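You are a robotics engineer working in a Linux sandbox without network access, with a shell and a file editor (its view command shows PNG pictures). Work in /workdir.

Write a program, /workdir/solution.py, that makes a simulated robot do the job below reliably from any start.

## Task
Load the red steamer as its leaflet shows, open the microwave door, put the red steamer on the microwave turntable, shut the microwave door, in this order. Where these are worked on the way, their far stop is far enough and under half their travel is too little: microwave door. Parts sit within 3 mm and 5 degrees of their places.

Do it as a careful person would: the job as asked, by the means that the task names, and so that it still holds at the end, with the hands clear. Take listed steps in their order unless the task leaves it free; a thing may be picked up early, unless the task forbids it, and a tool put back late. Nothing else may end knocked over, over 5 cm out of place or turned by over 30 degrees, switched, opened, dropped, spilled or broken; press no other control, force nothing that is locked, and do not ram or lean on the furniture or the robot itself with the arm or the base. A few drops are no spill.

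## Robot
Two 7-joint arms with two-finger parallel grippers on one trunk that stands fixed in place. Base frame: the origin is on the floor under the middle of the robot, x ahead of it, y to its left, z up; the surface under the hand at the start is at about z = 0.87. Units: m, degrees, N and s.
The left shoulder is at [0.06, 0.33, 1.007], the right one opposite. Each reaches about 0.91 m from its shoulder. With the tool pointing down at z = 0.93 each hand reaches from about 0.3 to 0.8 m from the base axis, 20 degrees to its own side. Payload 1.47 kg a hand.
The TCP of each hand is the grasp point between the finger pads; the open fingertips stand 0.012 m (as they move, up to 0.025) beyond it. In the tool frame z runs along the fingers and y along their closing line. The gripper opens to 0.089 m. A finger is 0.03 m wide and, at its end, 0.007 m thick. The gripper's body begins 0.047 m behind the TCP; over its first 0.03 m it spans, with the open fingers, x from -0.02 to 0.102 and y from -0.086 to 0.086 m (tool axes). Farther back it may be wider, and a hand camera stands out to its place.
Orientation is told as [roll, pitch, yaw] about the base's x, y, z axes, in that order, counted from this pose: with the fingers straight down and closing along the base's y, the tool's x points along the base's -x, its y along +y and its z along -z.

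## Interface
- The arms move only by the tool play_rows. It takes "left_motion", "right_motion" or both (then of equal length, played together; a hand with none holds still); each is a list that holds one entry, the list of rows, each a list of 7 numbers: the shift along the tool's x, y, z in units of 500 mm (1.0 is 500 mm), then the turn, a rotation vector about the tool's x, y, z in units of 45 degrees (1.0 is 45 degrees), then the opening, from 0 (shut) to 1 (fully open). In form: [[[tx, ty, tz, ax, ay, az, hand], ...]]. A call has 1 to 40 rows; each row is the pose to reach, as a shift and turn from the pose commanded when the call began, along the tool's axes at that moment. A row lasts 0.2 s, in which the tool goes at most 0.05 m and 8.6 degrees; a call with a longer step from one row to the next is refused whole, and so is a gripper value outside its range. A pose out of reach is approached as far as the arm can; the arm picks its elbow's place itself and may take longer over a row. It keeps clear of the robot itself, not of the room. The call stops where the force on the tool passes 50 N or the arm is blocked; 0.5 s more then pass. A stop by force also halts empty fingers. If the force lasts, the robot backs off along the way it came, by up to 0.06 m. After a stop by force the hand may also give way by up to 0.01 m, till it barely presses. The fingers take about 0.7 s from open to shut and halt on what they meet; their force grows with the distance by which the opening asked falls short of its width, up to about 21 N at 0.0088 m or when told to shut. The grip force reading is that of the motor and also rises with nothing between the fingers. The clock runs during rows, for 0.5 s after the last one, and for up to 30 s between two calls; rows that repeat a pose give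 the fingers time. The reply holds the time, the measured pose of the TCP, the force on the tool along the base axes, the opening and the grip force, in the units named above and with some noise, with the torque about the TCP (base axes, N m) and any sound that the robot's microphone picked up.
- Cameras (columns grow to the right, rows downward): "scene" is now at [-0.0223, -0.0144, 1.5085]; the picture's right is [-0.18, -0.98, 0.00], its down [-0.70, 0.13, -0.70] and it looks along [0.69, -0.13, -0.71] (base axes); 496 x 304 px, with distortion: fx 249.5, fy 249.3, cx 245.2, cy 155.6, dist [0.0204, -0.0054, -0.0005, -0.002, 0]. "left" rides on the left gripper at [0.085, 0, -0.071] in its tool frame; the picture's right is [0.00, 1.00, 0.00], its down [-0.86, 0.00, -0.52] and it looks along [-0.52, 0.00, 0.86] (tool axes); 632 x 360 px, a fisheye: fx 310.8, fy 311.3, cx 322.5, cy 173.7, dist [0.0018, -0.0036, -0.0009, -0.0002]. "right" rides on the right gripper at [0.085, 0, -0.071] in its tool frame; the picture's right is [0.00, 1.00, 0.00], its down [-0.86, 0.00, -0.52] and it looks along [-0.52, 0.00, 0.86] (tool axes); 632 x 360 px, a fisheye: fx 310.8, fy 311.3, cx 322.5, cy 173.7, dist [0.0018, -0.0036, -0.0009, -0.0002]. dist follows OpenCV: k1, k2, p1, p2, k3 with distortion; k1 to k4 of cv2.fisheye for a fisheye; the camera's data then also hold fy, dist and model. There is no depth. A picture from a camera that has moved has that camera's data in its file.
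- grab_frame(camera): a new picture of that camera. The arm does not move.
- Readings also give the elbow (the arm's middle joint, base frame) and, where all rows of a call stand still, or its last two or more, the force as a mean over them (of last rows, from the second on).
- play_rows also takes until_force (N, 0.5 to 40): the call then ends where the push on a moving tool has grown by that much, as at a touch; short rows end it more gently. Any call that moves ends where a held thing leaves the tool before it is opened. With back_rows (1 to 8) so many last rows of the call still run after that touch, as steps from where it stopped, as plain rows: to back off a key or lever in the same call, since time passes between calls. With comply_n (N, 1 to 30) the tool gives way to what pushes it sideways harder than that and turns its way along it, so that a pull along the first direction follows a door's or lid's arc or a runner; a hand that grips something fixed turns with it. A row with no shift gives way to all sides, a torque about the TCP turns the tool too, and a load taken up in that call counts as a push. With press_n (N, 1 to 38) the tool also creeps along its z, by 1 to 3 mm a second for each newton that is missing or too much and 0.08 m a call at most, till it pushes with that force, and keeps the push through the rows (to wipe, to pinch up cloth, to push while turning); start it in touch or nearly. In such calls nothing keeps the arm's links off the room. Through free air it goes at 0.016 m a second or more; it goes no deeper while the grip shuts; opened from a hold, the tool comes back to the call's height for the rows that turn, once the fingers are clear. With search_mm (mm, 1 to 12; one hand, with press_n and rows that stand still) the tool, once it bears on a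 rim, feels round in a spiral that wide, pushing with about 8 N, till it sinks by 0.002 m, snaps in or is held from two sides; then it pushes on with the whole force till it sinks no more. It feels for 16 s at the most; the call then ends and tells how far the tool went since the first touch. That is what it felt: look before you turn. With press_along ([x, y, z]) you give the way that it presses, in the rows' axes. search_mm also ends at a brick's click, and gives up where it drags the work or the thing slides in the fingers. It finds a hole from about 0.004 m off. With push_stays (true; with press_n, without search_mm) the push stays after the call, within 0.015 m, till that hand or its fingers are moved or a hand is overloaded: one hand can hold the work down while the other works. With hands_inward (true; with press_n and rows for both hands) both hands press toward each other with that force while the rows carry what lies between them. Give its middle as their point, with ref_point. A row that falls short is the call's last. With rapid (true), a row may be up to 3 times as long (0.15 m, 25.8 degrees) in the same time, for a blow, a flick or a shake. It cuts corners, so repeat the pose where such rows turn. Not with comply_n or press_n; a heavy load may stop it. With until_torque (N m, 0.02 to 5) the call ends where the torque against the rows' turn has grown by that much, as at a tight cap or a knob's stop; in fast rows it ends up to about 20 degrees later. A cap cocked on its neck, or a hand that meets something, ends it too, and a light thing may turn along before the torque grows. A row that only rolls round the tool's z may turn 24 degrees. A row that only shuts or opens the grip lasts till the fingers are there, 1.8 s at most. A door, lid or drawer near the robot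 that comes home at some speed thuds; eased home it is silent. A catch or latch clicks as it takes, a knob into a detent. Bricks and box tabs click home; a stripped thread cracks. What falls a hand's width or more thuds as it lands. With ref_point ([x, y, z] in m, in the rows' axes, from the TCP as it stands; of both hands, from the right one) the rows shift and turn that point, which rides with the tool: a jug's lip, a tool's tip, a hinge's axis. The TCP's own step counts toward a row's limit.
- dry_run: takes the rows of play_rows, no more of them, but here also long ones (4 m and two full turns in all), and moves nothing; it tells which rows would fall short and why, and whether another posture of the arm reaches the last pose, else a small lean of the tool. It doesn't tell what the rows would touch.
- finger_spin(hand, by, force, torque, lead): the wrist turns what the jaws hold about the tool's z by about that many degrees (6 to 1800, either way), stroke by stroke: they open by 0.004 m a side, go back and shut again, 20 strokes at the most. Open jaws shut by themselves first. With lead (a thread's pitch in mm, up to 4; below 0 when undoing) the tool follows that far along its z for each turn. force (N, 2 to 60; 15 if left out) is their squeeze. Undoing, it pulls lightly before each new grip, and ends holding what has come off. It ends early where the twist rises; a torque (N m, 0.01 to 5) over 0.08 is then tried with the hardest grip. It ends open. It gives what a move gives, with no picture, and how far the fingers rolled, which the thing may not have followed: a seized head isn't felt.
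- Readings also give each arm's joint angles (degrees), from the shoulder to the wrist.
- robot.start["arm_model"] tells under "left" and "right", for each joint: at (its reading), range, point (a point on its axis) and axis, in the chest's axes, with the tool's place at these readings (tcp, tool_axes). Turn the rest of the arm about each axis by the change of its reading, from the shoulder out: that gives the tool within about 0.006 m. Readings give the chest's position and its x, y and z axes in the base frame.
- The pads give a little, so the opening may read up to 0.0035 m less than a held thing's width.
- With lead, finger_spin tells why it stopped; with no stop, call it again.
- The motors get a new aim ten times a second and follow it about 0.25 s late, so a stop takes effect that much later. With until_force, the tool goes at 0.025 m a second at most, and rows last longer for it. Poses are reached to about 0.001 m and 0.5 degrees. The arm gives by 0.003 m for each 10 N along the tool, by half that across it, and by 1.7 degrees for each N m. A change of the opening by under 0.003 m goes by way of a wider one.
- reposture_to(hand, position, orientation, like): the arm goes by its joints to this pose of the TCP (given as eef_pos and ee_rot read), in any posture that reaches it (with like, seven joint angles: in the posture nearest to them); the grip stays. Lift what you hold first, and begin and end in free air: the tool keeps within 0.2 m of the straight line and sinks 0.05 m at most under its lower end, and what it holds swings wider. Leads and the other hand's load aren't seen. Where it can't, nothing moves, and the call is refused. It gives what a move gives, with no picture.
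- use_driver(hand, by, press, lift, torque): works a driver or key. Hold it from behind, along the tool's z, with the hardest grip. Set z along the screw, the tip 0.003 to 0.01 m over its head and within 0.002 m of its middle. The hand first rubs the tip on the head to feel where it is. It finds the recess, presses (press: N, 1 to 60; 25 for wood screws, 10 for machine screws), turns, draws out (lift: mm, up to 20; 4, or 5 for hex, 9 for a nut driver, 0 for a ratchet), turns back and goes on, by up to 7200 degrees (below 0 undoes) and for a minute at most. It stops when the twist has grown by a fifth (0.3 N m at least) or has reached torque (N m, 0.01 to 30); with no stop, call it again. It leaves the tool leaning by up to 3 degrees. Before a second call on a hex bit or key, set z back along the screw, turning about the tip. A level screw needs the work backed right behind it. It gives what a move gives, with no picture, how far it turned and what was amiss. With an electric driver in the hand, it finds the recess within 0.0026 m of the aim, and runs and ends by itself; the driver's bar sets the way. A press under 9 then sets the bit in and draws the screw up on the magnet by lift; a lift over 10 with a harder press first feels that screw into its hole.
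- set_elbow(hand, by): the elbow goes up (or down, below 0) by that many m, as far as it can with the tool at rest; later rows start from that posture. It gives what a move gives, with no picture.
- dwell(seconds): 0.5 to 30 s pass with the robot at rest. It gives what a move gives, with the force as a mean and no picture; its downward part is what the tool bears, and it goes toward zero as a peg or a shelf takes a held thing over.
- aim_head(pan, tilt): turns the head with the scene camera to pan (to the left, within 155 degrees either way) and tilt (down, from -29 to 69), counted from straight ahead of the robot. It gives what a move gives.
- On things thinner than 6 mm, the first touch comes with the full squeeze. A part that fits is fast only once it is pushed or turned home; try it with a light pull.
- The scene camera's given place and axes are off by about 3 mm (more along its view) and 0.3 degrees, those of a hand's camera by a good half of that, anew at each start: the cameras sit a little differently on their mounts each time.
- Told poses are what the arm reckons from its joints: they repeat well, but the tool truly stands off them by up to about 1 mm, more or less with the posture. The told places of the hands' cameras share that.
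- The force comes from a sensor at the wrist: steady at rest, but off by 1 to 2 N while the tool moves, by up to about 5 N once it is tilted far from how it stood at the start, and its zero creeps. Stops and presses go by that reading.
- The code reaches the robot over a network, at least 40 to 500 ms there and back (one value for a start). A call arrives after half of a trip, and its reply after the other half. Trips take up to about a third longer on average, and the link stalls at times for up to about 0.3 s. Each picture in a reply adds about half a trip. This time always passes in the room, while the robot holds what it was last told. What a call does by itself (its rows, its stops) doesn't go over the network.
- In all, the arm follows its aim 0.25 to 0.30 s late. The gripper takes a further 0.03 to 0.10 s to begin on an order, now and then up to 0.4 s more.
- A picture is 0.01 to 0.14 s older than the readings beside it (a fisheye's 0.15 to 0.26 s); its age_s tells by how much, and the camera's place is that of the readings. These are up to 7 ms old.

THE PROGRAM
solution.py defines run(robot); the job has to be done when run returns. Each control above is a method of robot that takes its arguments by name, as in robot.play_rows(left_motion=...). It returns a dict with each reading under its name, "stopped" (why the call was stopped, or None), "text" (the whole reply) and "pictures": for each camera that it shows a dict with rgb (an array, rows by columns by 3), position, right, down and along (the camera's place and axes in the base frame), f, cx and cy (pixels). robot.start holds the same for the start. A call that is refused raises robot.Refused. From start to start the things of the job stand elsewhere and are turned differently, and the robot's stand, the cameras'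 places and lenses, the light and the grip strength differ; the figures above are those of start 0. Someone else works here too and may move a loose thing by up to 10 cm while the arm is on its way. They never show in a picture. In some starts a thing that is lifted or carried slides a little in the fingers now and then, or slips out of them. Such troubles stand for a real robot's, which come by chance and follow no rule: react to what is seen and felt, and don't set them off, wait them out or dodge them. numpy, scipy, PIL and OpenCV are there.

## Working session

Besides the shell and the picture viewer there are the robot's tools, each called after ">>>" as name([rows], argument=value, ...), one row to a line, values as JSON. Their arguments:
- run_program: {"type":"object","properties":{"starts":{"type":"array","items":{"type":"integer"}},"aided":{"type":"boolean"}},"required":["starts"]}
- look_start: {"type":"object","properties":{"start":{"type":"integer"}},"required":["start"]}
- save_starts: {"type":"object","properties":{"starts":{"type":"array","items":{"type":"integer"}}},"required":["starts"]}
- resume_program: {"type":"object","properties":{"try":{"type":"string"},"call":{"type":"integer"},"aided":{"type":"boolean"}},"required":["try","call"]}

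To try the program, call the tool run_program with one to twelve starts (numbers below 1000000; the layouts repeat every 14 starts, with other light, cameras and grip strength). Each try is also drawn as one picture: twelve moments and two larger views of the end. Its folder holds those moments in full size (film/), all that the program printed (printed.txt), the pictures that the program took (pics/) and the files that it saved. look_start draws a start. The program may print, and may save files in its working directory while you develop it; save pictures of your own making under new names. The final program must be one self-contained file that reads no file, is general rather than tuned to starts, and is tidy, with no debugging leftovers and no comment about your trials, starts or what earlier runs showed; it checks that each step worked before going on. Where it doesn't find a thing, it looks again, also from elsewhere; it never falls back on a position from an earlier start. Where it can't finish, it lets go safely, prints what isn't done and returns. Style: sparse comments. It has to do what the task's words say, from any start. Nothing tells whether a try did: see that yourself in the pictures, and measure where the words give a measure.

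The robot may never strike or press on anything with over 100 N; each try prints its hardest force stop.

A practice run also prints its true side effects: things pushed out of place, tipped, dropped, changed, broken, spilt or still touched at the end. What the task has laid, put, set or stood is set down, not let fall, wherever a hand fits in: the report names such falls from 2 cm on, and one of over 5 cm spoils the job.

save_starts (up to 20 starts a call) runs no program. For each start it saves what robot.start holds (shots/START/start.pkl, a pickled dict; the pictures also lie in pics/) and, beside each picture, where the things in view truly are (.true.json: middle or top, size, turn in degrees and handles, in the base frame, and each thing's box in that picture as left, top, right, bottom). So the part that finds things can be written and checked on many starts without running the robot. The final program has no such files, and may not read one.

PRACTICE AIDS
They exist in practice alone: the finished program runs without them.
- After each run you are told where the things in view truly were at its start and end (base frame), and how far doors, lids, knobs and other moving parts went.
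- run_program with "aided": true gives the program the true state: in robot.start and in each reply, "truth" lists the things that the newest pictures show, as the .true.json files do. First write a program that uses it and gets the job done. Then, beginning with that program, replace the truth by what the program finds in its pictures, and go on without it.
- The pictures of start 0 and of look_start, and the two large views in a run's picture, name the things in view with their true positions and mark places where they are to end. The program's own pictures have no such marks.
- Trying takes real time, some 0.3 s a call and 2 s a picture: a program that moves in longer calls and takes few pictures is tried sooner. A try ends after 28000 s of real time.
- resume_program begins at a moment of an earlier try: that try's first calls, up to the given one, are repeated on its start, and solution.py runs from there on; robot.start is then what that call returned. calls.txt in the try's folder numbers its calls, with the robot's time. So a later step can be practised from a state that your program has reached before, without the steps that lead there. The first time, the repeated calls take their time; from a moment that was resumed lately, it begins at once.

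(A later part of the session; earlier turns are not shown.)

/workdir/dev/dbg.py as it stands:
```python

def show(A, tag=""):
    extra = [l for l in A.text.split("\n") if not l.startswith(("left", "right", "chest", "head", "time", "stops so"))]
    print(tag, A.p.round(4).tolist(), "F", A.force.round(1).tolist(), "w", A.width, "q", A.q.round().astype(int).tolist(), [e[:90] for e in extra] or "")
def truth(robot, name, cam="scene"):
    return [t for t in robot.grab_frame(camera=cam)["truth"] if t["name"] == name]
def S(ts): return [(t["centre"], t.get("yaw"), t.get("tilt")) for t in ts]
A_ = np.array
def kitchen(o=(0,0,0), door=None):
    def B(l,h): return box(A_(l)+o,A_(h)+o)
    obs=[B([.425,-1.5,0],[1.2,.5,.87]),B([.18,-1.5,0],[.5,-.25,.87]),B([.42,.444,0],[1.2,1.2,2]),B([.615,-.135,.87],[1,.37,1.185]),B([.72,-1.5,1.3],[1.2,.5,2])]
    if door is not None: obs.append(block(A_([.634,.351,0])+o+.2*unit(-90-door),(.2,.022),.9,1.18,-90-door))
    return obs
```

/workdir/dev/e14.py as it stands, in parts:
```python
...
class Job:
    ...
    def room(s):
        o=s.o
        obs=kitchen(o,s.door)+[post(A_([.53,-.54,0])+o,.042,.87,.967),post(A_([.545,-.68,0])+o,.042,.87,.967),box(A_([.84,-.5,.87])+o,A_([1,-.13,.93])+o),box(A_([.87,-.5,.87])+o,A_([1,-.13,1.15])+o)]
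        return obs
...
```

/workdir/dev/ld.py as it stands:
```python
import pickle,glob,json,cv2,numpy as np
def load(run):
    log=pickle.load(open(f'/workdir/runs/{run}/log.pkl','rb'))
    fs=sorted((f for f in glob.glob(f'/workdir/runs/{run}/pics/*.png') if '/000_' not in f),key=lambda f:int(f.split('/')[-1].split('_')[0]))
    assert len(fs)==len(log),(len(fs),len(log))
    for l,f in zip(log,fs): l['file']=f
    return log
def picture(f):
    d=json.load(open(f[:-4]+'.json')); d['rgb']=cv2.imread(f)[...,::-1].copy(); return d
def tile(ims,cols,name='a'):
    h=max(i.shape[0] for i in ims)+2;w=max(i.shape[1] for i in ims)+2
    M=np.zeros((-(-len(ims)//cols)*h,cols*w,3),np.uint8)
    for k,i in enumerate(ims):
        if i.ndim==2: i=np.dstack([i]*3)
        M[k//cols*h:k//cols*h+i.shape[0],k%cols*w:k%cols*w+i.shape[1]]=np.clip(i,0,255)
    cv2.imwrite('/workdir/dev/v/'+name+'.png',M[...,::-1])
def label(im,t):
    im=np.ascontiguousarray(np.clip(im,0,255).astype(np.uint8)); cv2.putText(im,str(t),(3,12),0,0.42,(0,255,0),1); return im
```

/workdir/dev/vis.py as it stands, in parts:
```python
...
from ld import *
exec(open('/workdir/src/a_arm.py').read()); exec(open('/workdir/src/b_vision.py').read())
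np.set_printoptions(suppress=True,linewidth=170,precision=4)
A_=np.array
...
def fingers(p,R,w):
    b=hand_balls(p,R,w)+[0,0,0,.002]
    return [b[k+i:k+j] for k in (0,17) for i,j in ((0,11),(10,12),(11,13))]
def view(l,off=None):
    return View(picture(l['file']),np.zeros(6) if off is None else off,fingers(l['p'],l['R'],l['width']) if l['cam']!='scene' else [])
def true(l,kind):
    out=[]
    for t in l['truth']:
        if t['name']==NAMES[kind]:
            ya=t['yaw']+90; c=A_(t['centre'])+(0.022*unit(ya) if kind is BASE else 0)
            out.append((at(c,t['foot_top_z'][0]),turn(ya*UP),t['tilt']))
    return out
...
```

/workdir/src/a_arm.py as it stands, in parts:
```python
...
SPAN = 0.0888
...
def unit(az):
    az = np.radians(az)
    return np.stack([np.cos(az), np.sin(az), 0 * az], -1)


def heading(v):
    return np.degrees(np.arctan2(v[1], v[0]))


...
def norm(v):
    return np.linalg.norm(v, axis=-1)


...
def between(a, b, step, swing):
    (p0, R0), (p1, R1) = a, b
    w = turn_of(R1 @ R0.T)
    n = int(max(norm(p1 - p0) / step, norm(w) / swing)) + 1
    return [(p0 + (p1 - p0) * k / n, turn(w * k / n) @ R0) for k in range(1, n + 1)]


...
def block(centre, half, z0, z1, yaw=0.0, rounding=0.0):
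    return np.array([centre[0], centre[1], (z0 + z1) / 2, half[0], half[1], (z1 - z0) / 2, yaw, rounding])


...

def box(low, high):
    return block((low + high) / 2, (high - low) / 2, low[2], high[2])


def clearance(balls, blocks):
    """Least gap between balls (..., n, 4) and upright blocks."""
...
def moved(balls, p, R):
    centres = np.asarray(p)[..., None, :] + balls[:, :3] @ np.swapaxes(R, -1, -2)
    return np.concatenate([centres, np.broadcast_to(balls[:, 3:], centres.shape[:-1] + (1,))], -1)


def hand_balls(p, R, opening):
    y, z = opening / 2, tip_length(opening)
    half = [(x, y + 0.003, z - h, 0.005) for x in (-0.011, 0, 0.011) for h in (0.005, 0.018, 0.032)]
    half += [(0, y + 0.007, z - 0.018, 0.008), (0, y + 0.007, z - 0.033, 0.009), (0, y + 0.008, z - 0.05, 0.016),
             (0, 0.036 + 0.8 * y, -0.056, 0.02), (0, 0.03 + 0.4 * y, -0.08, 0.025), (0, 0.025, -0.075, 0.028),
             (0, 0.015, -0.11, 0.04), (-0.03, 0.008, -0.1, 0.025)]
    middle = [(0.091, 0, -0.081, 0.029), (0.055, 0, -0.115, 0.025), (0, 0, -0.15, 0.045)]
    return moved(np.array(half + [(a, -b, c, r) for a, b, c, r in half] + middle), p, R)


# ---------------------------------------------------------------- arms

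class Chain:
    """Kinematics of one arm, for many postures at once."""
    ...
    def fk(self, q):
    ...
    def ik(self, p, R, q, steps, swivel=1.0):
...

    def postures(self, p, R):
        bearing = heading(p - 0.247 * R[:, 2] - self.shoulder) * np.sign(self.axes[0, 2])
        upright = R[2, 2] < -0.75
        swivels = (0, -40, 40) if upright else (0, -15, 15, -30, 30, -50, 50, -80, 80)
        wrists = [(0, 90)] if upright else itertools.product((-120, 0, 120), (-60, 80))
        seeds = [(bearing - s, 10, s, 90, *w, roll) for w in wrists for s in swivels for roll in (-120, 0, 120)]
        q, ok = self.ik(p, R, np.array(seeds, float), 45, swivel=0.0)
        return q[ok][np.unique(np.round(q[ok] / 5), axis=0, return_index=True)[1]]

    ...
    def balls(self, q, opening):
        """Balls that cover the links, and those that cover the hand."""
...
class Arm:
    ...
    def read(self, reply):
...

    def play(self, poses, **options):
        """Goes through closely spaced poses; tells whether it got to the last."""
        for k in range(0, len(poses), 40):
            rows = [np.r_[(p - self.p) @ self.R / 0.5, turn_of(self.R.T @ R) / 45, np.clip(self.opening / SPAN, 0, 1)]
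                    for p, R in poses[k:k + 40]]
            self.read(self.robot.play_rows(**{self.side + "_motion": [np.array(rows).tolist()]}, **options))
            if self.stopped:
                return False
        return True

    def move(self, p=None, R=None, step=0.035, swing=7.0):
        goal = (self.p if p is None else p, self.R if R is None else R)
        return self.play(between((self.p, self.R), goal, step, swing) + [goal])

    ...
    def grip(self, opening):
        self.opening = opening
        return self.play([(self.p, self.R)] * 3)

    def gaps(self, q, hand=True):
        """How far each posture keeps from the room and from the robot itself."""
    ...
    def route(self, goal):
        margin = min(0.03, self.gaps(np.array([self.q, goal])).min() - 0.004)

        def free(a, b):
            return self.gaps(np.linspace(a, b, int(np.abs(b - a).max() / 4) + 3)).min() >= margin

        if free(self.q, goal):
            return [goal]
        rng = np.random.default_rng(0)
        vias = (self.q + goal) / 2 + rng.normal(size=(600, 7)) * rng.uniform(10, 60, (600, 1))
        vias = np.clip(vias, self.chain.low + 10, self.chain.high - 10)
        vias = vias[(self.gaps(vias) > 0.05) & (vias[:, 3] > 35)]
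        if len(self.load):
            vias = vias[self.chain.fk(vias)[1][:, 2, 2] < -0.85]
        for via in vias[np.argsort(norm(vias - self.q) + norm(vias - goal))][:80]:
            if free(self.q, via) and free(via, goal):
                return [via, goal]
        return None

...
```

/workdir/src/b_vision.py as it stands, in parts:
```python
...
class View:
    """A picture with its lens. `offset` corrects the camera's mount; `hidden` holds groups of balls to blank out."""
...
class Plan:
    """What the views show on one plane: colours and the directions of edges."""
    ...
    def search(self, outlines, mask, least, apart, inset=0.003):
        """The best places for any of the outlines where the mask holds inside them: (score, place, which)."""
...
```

View /workdir/start0/pics/000_scene.png

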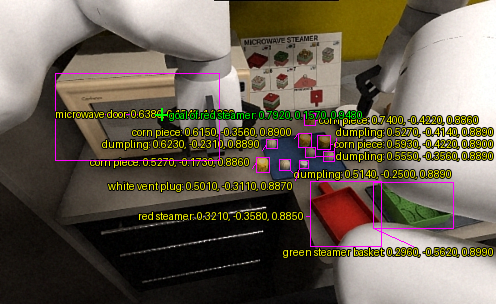

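```bash
cd /workdir && cat > dev/lay.py <<'E'
import json,glob,numpy as np,cv2
ims=[]
for n in range(14):
    T={}
    for f in glob.glob(f'/workdir/shots/{n}/pics/*.true.json'):
        for t in json.load(open(f))['things']:
            T[(t['name'],tuple(t.get('centre',t.get('top'))))]=t
    T=list(T.values()); o=np.array([t for t in T if t['name']=='microwave door'][0]['pivot'])-[.634,.351,1.04]
    im=np.full((300,400,3),60,np.uint8)
    def px(p): return (int((-.05-p[1])*360),int((.95-p[0])*360))
    cv2.rectangle(im,px((.436,.5)),px((1,-1.5)),(120,120,120),-1); cv2.rectangle(im,px((.18,-.25)),px((.5,-1.5)),(120,120,120),-1); cv2.rectangle(im,px((.615,-.143)),px((1,.37)),(200,200,200),-1)
    for m in ((.53,-.54),(.545,-.68)): cv2.circle(im,px(m),14,(0,0,0),1)
    for t in T:
        c=np.array(t.get('centre',[0,0,0]))-o; nm=t['name']
        col={'red steamer':(0,0,255),'green steamer basket':(0,200,0),'white steamer basket':(255,255,255),'red steamer lid':(100,100,255),'corn piece':(0,220,255),'dumpling':(180,220,240),'white vent plug':(255,200,0)}.get(nm)
        if not col: continue
        if 'steamer' in nm:
            a=np.radians(t['yaw']); u=np.array([np.cos(a),np.sin(a)]); v=np.array([-u[1],u[0]])
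            cv2.polylines(im,[np.array([px(c[:2]+i*u*t['size'][0]/2+j*v*t['size'][1]/2) for i,j in ((1,1),(1,-1),(-1,-1),(-1,1))])],True,col,1)
            if 'handles' in t and nm=='red steamer': cv2.circle(im,px(np.array(t['handles'][0])-o),4,col,-1)
        else: cv2.circle(im,px(c),int(t['size'][0]*180),col,-1 if t['tilt']<5 else 1)
    cv2.putText(im,f"{n} {o[:2].round(2)}",(5,15),0,.5,(0,255,0)); ims.append(im)
ims+=[ims[0]*0]*2
cv2.imwrite('/workdir/dev/v/a.png',np.vstack([np.hstack(ims[k:k+4]) for k in range(0,16,4)]))
E
python3 dev/lay.py
```

```text
(no output)
```

View /workdir/dev/v/a.png

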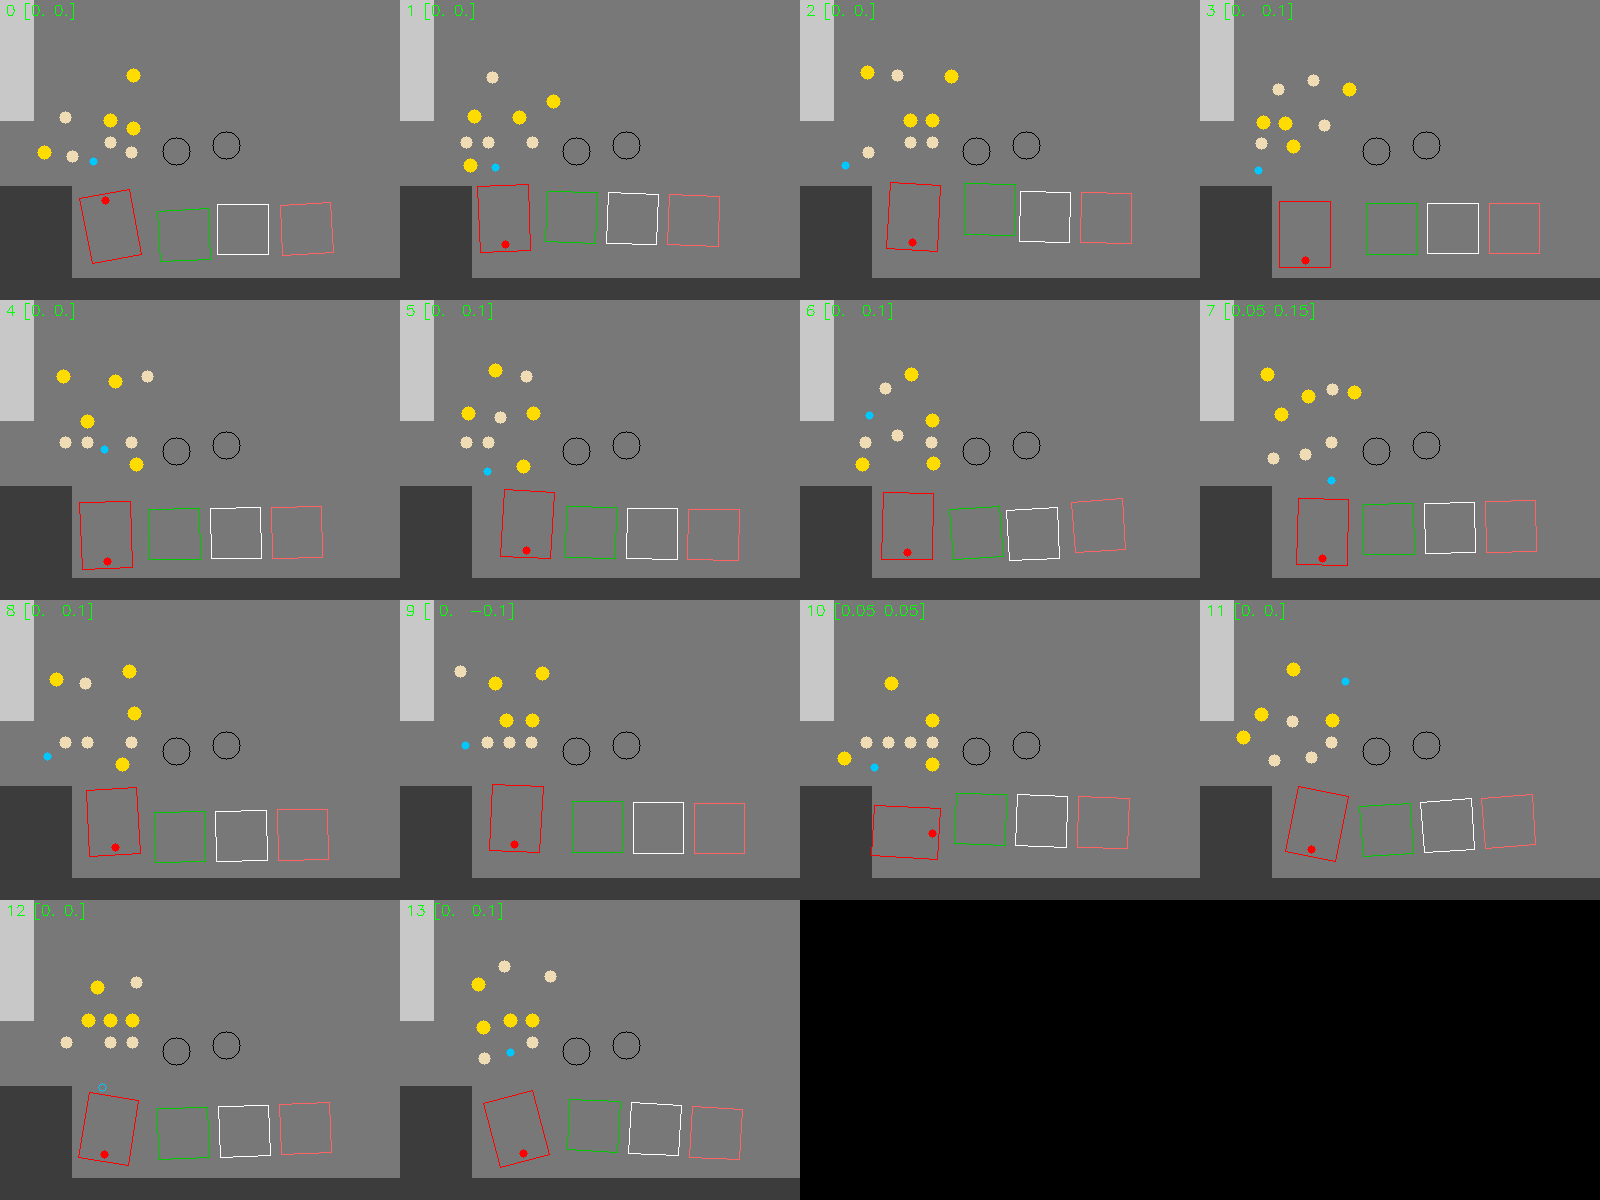

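```bash
cd /workdir && cat > dev/t.py <<'E'
exec(open('/workdir/dev/vis.py').read())
log=load('019_start2'); print([(i,l['tag']) for i,l in enumerate(log)][:45], len(log))
idx=[1,4,5,6,9,14,15]+[i for i,l in enumerate(log) if l['tag'].startswith(('over corn','over white vent','filled red','hover white vent','over red steamer lid'))][3:]
tile([label(cv2.resize(picture(log[i]['file'])['rgb'],None,fx=.8,fy=.8),log[i]['tag']) for i in idx],3)
E
python3 dev/t.py
```

```text
[(0, 'oven far'), (1, 'survey'), (2, 'survey'), (3, 'survey'), (4, 'survey'), (5, 'survey'), (6, 'survey'), (7, 'calib'), (8, 'calib'), (9, 'calib'), (10, 'calib'), (11, 'calib'), (12, 'find red steamer'), (13, 'hover red steamer'), (14, 'lifted red steamer'), (15, 'over red steamer'), (16, 'stack red steamer'), (17, 'find green steamer basket'), (18, 'hover green steamer basket'), (19, 'lifted green steamer basket'), (20, 'over green steamer basket'), (21, 'stack green steamer basket'), (22, 'find corn piece'), (23, 'hover corn piece'), (24, 'lifted corn piece'), (25, 'over corn piece'), (26, 'filled green steamer basket'), (27, 'find corn piece'), (28, 'hover corn piece'), (29, 'lifted corn piece'), (30, 'over corn piece'), (31, 'filled green steamer basket'), (32, 'find corn piece'), (33, 'hover corn piece'), (34, 'lifted corn piece'), (35, 'over corn piece'), (36, 'filled green steamer basket'), (37, 'find corn piece'), (38, 'hover corn piece'), (39, 'lifted corn piece')] 40
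```

View /workdir/dev/v/a.png

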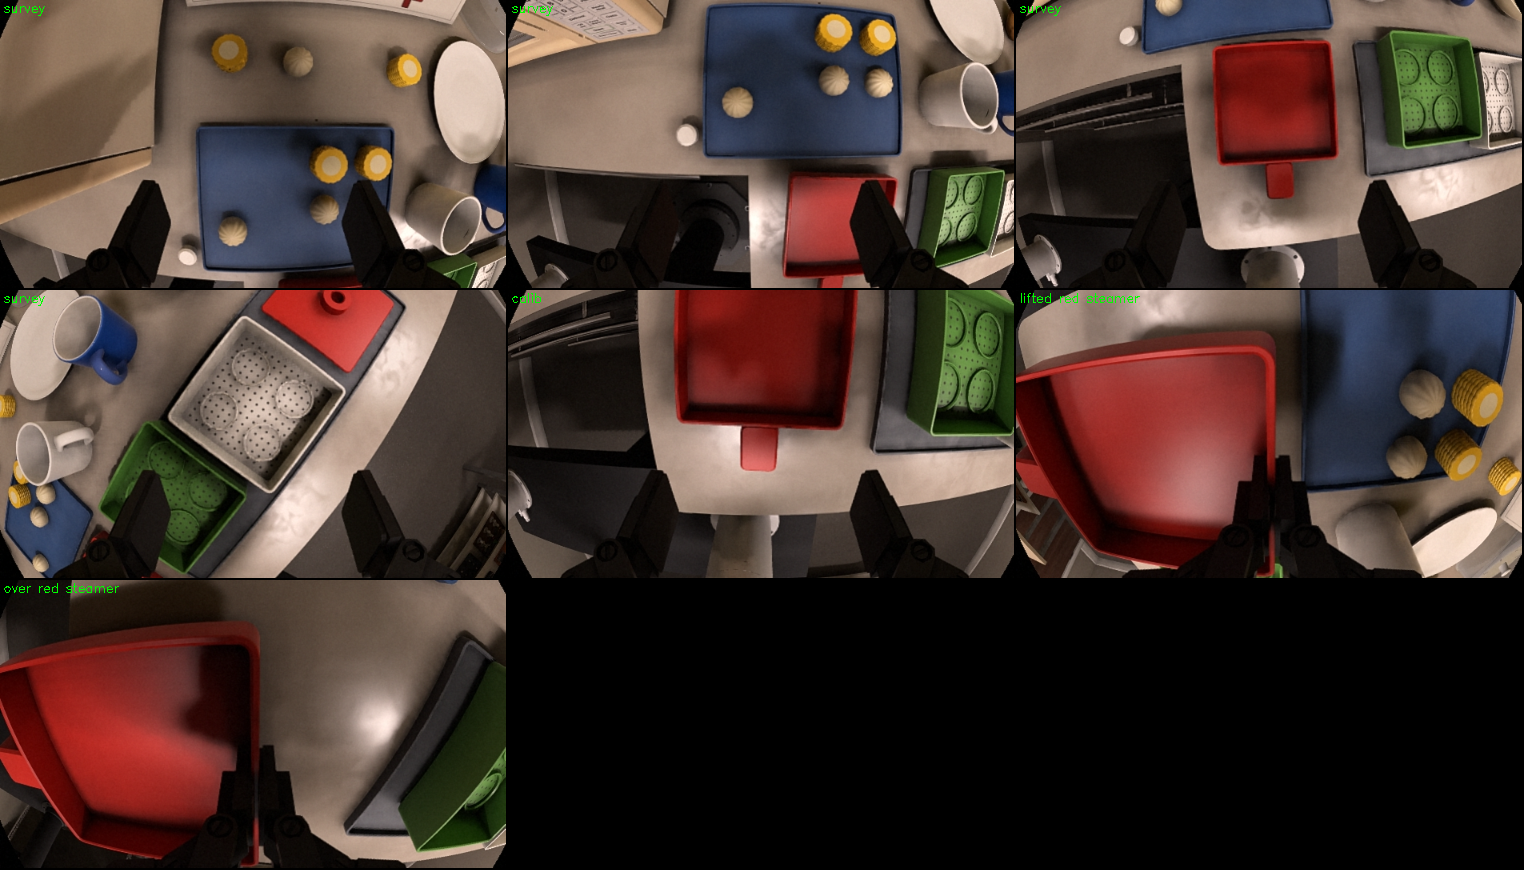

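```bash
cd /workdir && cat > dev/t.py <<'E'
exec(open('/workdir/dev/vis.py').read())
import os
for n in (0,1,3,7,9,14,21):
    T=json.load(open(f'shots/{n}/pics/000_left.true.json'))['things']
    print(n,[(t['name'][:9],t.get('pivot',t.get('centre',t.get('top'))),t.get('axis')) for t in T if 'key' in t['name'] or 'micro' in t['name']][:5])
S=pickle.load(open(f'shots/0/start.pkl','rb')); print(S['arm_model']['right']['range'], [k for k in S])
for run in ('019_start7','019_start2'):
    log=load(run); o=log[0]['o']; V=[view(l) for l in log if l['tag']=='survey']
    for z in (.955,.965,.975):
      for r in (.036,.039,.042):
        P=Plan(V,A_([.55,-.45,0])+o,(.35,.5),z,.002); n=unit(np.arange(0,360,6.))
        print(z,r,[(round(float(s),2),(p-o)[:2].round(3).tolist()) for s,p,k in P.search([(r*n,n)],np.ones(P.grid.shape[:2]),.15,.07)[:4]])
E
python3 dev/t.py
```

```text
0 [('microwave', [0.634, 0.351, 1.04], [0.0, 0.0, -1.0]), ('microwave', [0.792, 0.157, 0.948], None), ('power lev', [0.615, -0.08, 1.096], [1.0, -0.01, 0.0])]
1 [('microwave', [0.634, 0.351, 1.04], [0.0, 0.0, -1.0]), ('one key', [0.615, -0.066, 1.076], [1.0, -0.01, 0.0]), ('power lev', [0.615, -0.08, 1.096], [1.0, -0.01, 0.0])]
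3 [('microwave', [0.634, 0.451, 1.04], [0.0, 0.0, -1.0]), ('microwave', [0.792, 0.257, 0.948], None), ('power lev', [0.615, 0.02, 1.096], [1.0, -0.01, 0.0])]
7 [('microwave', [0.684, 0.501, 1.04], [0.0, 0.0, -1.0]), ('microwave', [0.842, 0.307, 0.948], None), ('reheat ke', [0.664, 0.033, 1.094], [1.0, -0.01, 0.0])]
9 [('microwave', [0.634, 0.251, 1.04], [0.0, 0.0, -1.0]), ('one key', [0.615, -0.166, 1.076], [1.0, -0.01, 0.0])]
14 [('microwave', [0.634, 0.351, 1.04], [0.0, 0.0, -1.0]), ('microwave', [0.792, 0.157, 0.948], None), ('power lev', [0.615, -0.08, 1.096], [1.0, -0.01, 0.0])]
21 [('microwave', [0.684, 0.501, 1.04], [0.0, 0.0, -1.0]), ('power lev', [0.665, 0.07, 1.096], [1.0, -0.01, 0.0]), ('reheat ke', [0.664, 0.033, 1.094], [1.0, -0.01, 0.0])]
[[-175.0, 175.0], [-116.0, 118.0], [-175.0, 175.0], [-3.0, 181.0], [-175.0, 175.0], [-95.0, 178.0], [-175.0, 175.0]] ['stopped', 'text', 'time_s', 'left_eef_pos', 'left_ee_rot', 'left_force', 'left_ft_torque', 'left_width', 'left_gripper_force', 'left_joint angles', 'left_elbow', 'right_eef_pos', 'right_ee_rot', 'right_force', 'right_ft_torque', 'right_width', 'right_gripper_force', 'right_joint angles', 'right_elbow', 'chest position', 'chest axes', 'head pan, tilt', 'pictures', 'arm_model']
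0.955 0.036 [(0.5, [0.54, -0.53]), (0.3, [0.562, -0.694]), (0.3, [0.354, -0.376]), (0.25, [0.292, -0.522])]
0.955 0.039 [(0.5, [0.544, -0.53]), (0.3, [0.356, -0.37]), (0.27, [0.558, -0.696]), (0.27, [0.292, -0.526])]
0.955 0.042 [(0.39, [0.54, -0.528]), (0.32, [0.36, -0.372]), (0.28, [0.708, -0.224]), (0.27, [0.616, -0.502])]
0.965 0.036 [(0.57, [0.542, -0.526]), (0.48, [0.56, -0.688]), (0.31, [0.348, -0.382]), (0.25, [0.294, -0.516])]
0.965 0.039 [(0.57, [0.542, -0.528]), (0.53, [0.562, -0.688]), (0.32, [0.356, -0.37]), (0.27, [0.704, -0.224])]
0.965 0.042 [(0.44, [0.538, -0.526]), (0.33, [0.328, -0.374]), (0.31, [0.702, -0.226]), (0.31, [0.616, -0.5])]
0.975 0.036 [(0.58, [0.54, -0.524]), (0.33, [0.346, -0.38]), (0.32, [0.566, -0.678]), (0.27, [0.496, -0.69])]
0.975 0.039 [(0.47, [0.538, -0.524]), (0.35, [0.344, -0.372]), (0.31, [0.702, -0.228]), (0.3, [0.564, -0.68])]
0.975 0.042 [(0.37, [0.534, -0.526]), (0.36, [0.328, -0.374]), (0.29, [0.324, -0.62]), (0.27, [0.326, -0.734])]
0.955 0.036 [(0.52, [0.54, -0.526]), (0.33, [0.282, -0.38]), (0.32, [0.562, -0.69]), (0.26, [0.384, -0.362])]
0.955 0.039 [(0.47, [0.544, -0.526]), (0.32, [0.56, -0.694]), (0.29, [0.278, -0.384]), (0.28, [0.382, -0.358])]
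0.955 0.042 [(0.35, [0.546, -0.524]), (0.27, [0.378, -0.35]), (0.27, [0.624, -0.254]), (0.25, [0.278, -0.386])]
0.965 0.036 [(0.54, [0.542, -0.522]), (0.53, [0.564, -0.684]), (0.31, [0.282, -0.38]), (0.27, [0.382, -0.36])]
0.965 0.039 [(0.53, [0.544, -0.524]), (0.52, [0.564, -0.684]), (0.3, [0.624, -0.252]), (0.29, [0.386, -0.358])]
0.965 0.042 [(0.38, [0.538, -0.522]), (0.33, [0.558, -0.684]), (0.3, [0.384, -0.352]), (0.29, [0.706, -0.224])]
0.975 0.036 [(0.59, [0.542, -0.52]), (0.35, [0.568, -0.674]), (0.29, [0.284, -0.382]), (0.27, [0.378, -0.356])]
0.975 0.039 [(0.44, [0.538, -0.52]), (0.3, [0.376, -0.352]), (0.3, [0.624, -0.254]), (0.28, [0.564, -0.674])]
0.975 0.042 [(0.32, [0.534, -0.522]), (0.3, [0.62, -0.258]), (0.3, [0.702, -0.228]), (0.29, [0.374, -0.352])]
```

```bash
cd /workdir && cat > dev/t2.py <<'E'
exec(open('/workdir/dev/vis.py').read())
ims=[]
for n in range(14):
    S=pickle.load(open(f'shots/{n}/start.pkl','rb'))
    o=A_([t for t in json.load(open(f'shots/{n}/pics/000_left.true.json'))['things'] if t['name']=='microwave door'][0]['pivot'])-[.634,.351,0]
    hid={}; allb=[]
    for k in ('left','right'):
        C=Chain(S,k); q=A_(S[k+'_joint angles']); p,R=C.fk(q)[:2]; hid[k]=fingers(p[0],R[0],SPAN); l,h=C.balls(q,SPAN); allb+=[l[0][i:i+2] for i in range(13)]+[h[0]]
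    V=[View(S['pictures'][k],np.zeros(6),hid.get(k,[])) for k in ('scene',)]
    P=Plan(V,A_([.62,-.55,0])+o,(.4,.5),.9,.003); ims.append(label(P.rgb[::-1,::-1]*1.3,n))
tile(ims,5)
E
python3 dev/t2.py
```

```text
(no output)
```

View /workdir/dev/v/a.png

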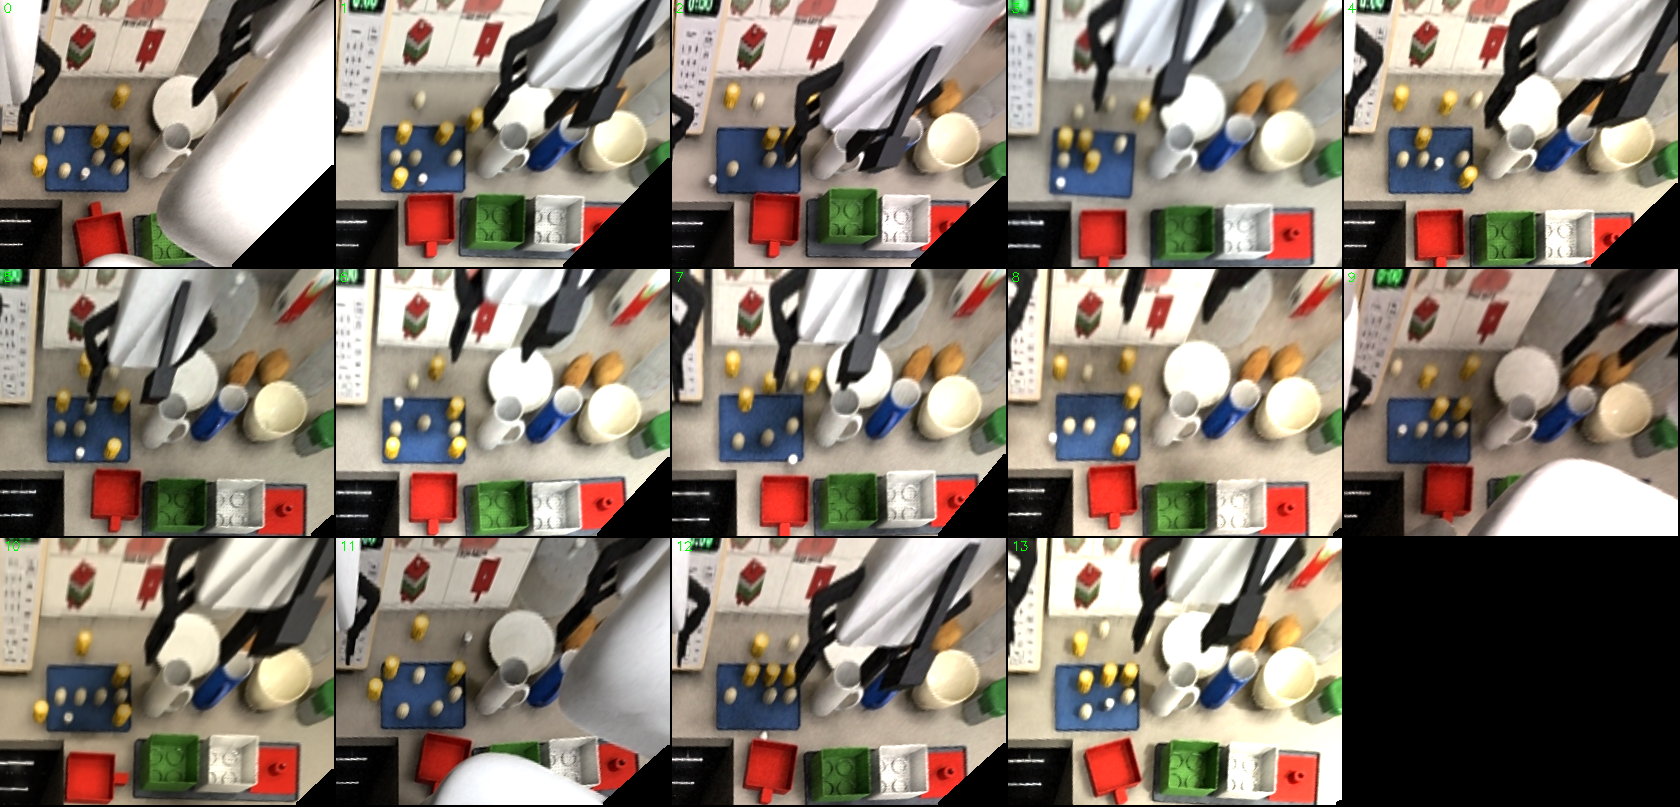

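```bash
cd /workdir
python3 - <<'E'
import re
s=open('src/a_arm.py').read()
s=s.replace('''def box(low, high):
    return block((low + high) / 2, (high - low) / 2, low[2], high[2])


''','')
s=s.replace('''    return moved(np.array(half + [(a, -b, c, r) for a, b, c, r in half] + middle), p, R)
''','''    return moved(np.array(half + [(a, -b, c, r) for a, b, c, r in half] + middle), p, R)


def hand_gaps(poses, opening, blocks):
    return clearance(hand_balls(*map(np.array, zip(*poses)), opening), blocks)
''')
s=s.replace('''    def postures(self, p, R):
        bearing = heading(p - 0.247 * R[:, 2] - self.shoulder) * np.sign(self.axes[0, 2])
''','''    def postures(self, p, R):
        wrist = p - 0.247 * R[:, 2] - self.shoulder
        if norm(wrist) > 0.73:
            return []
        bearing = heading(wrist) * np.sign(self.axes[0, 2])
''')
s=s.replace('''    def play(self, poses, **options):''','''    @property
    def pose(self):
        return self.p, self.R

    def covers(self, camera):
        """Groups of balls round the parts of this arm that a camera may see."""
        links, hand = (balls[0] + (0, 0, 0, 0.002) for balls in self.chain.balls(self.q, self.width))
        if camera != self.side:
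            return [links[k:k + 2] for k in range(len(links) - 1)] + [hand]
        hand = hand_balls(self.p, self.R, self.width) + (0, 0, 0, 0.002)
        return [hand[k + i:k + j] for k in (0, 17) for i, j in ((0, 11), (10, 12), (11, 13))]

    def play(self, poses, **options):''')
s=s.replace("between((self.p, self.R), ","between(self.pose, ").replace("[(self.p, self.R)] * 3","[self.pose] * 3")
s=s.replace('''        def free(a, b):
            return self.gaps(np.linspace(a, b, int(np.abs(b - a).max() / 4) + 3)).min() >= margin

        if free(self.q, goal):
            return [goal]
''','''        def free(*stops):
            return all(self.gaps(np.linspace(a, b, int(np.abs(b - a).max() / 3) + 3)).min() >= margin
                       for a, b in zip((self.q, *stops), stops))

        if free(goal):
            return [goal]
        ends = np.array([self.q, goal])
        p, R = self.chain.fk(ends)[:2]
        for z in p[:, 2].max() + np.array([0, 0.04, 0.1, 0.2]):
            above, ok = self.chain.ik(np.c_[p[:, :2], (z, z)], R, ends, 15)
            if ok.all() and free(*above, goal):
                return [*above[z - p[:, 2] > 0.005], goal]
''')
s=s.replace("if free(self.q, via) and free(via, goal):","if free(via, goal):")
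open('src/a_arm.py','w').write(s)
s=open('dev/dbg.py').read()
open('dev/dbg.py','w').write('''
def box(low, high):
    return block((low + high) / 2, (high - low) / 2, low[2], high[2])
'''+s)
E
cat > dev/t.py <<'E'
exec(open('/workdir/dev/vis.py').read())
log=load('019_start7'); print([(i,l['tag']) for i,l in enumerate(log)][58:], len(log))
idx=[i for i,l in enumerate(log) if l['tag'].startswith(('oven','stack red steamer lid','find red steamer lid','lifted red steamer lid','lifted white vent'))]+[25,50]
tile([label(cv2.resize(picture(log[i]['file'])['rgb'],None,fx=.8,fy=.8),log[i]['tag']) for i in idx],3)
E
python3 dev/t.py
```

```text
[(58, 'find dumpling'), (59, 'hover dumpling'), (60, 'lifted dumpling'), (61, 'over dumpling'), (62, 'filled white steamer basket'), (63, 'find dumpling'), (64, 'hover dumpling'), (65, 'lifted dumpling'), (66, 'over dumpling'), (67, 'filled white steamer basket'), (68, 'stack white steamer basket'), (69, 'find red steamer lid'), (70, 'hover red steamer lid'), (71, 'lifted red steamer lid'), (72, 'over red steamer lid'), (73, 'stack red steamer lid'), (74, 'find white vent plug'), (75, 'hover white vent plug'), (76, 'lifted white vent plug'), (77, 'over white vent plug'), (78, 'filled red steamer lid'), (79, 'oven'), (80, 'oven'), (81, 'oven'), (82, 'oven'), (83, 'oven')] 84
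```

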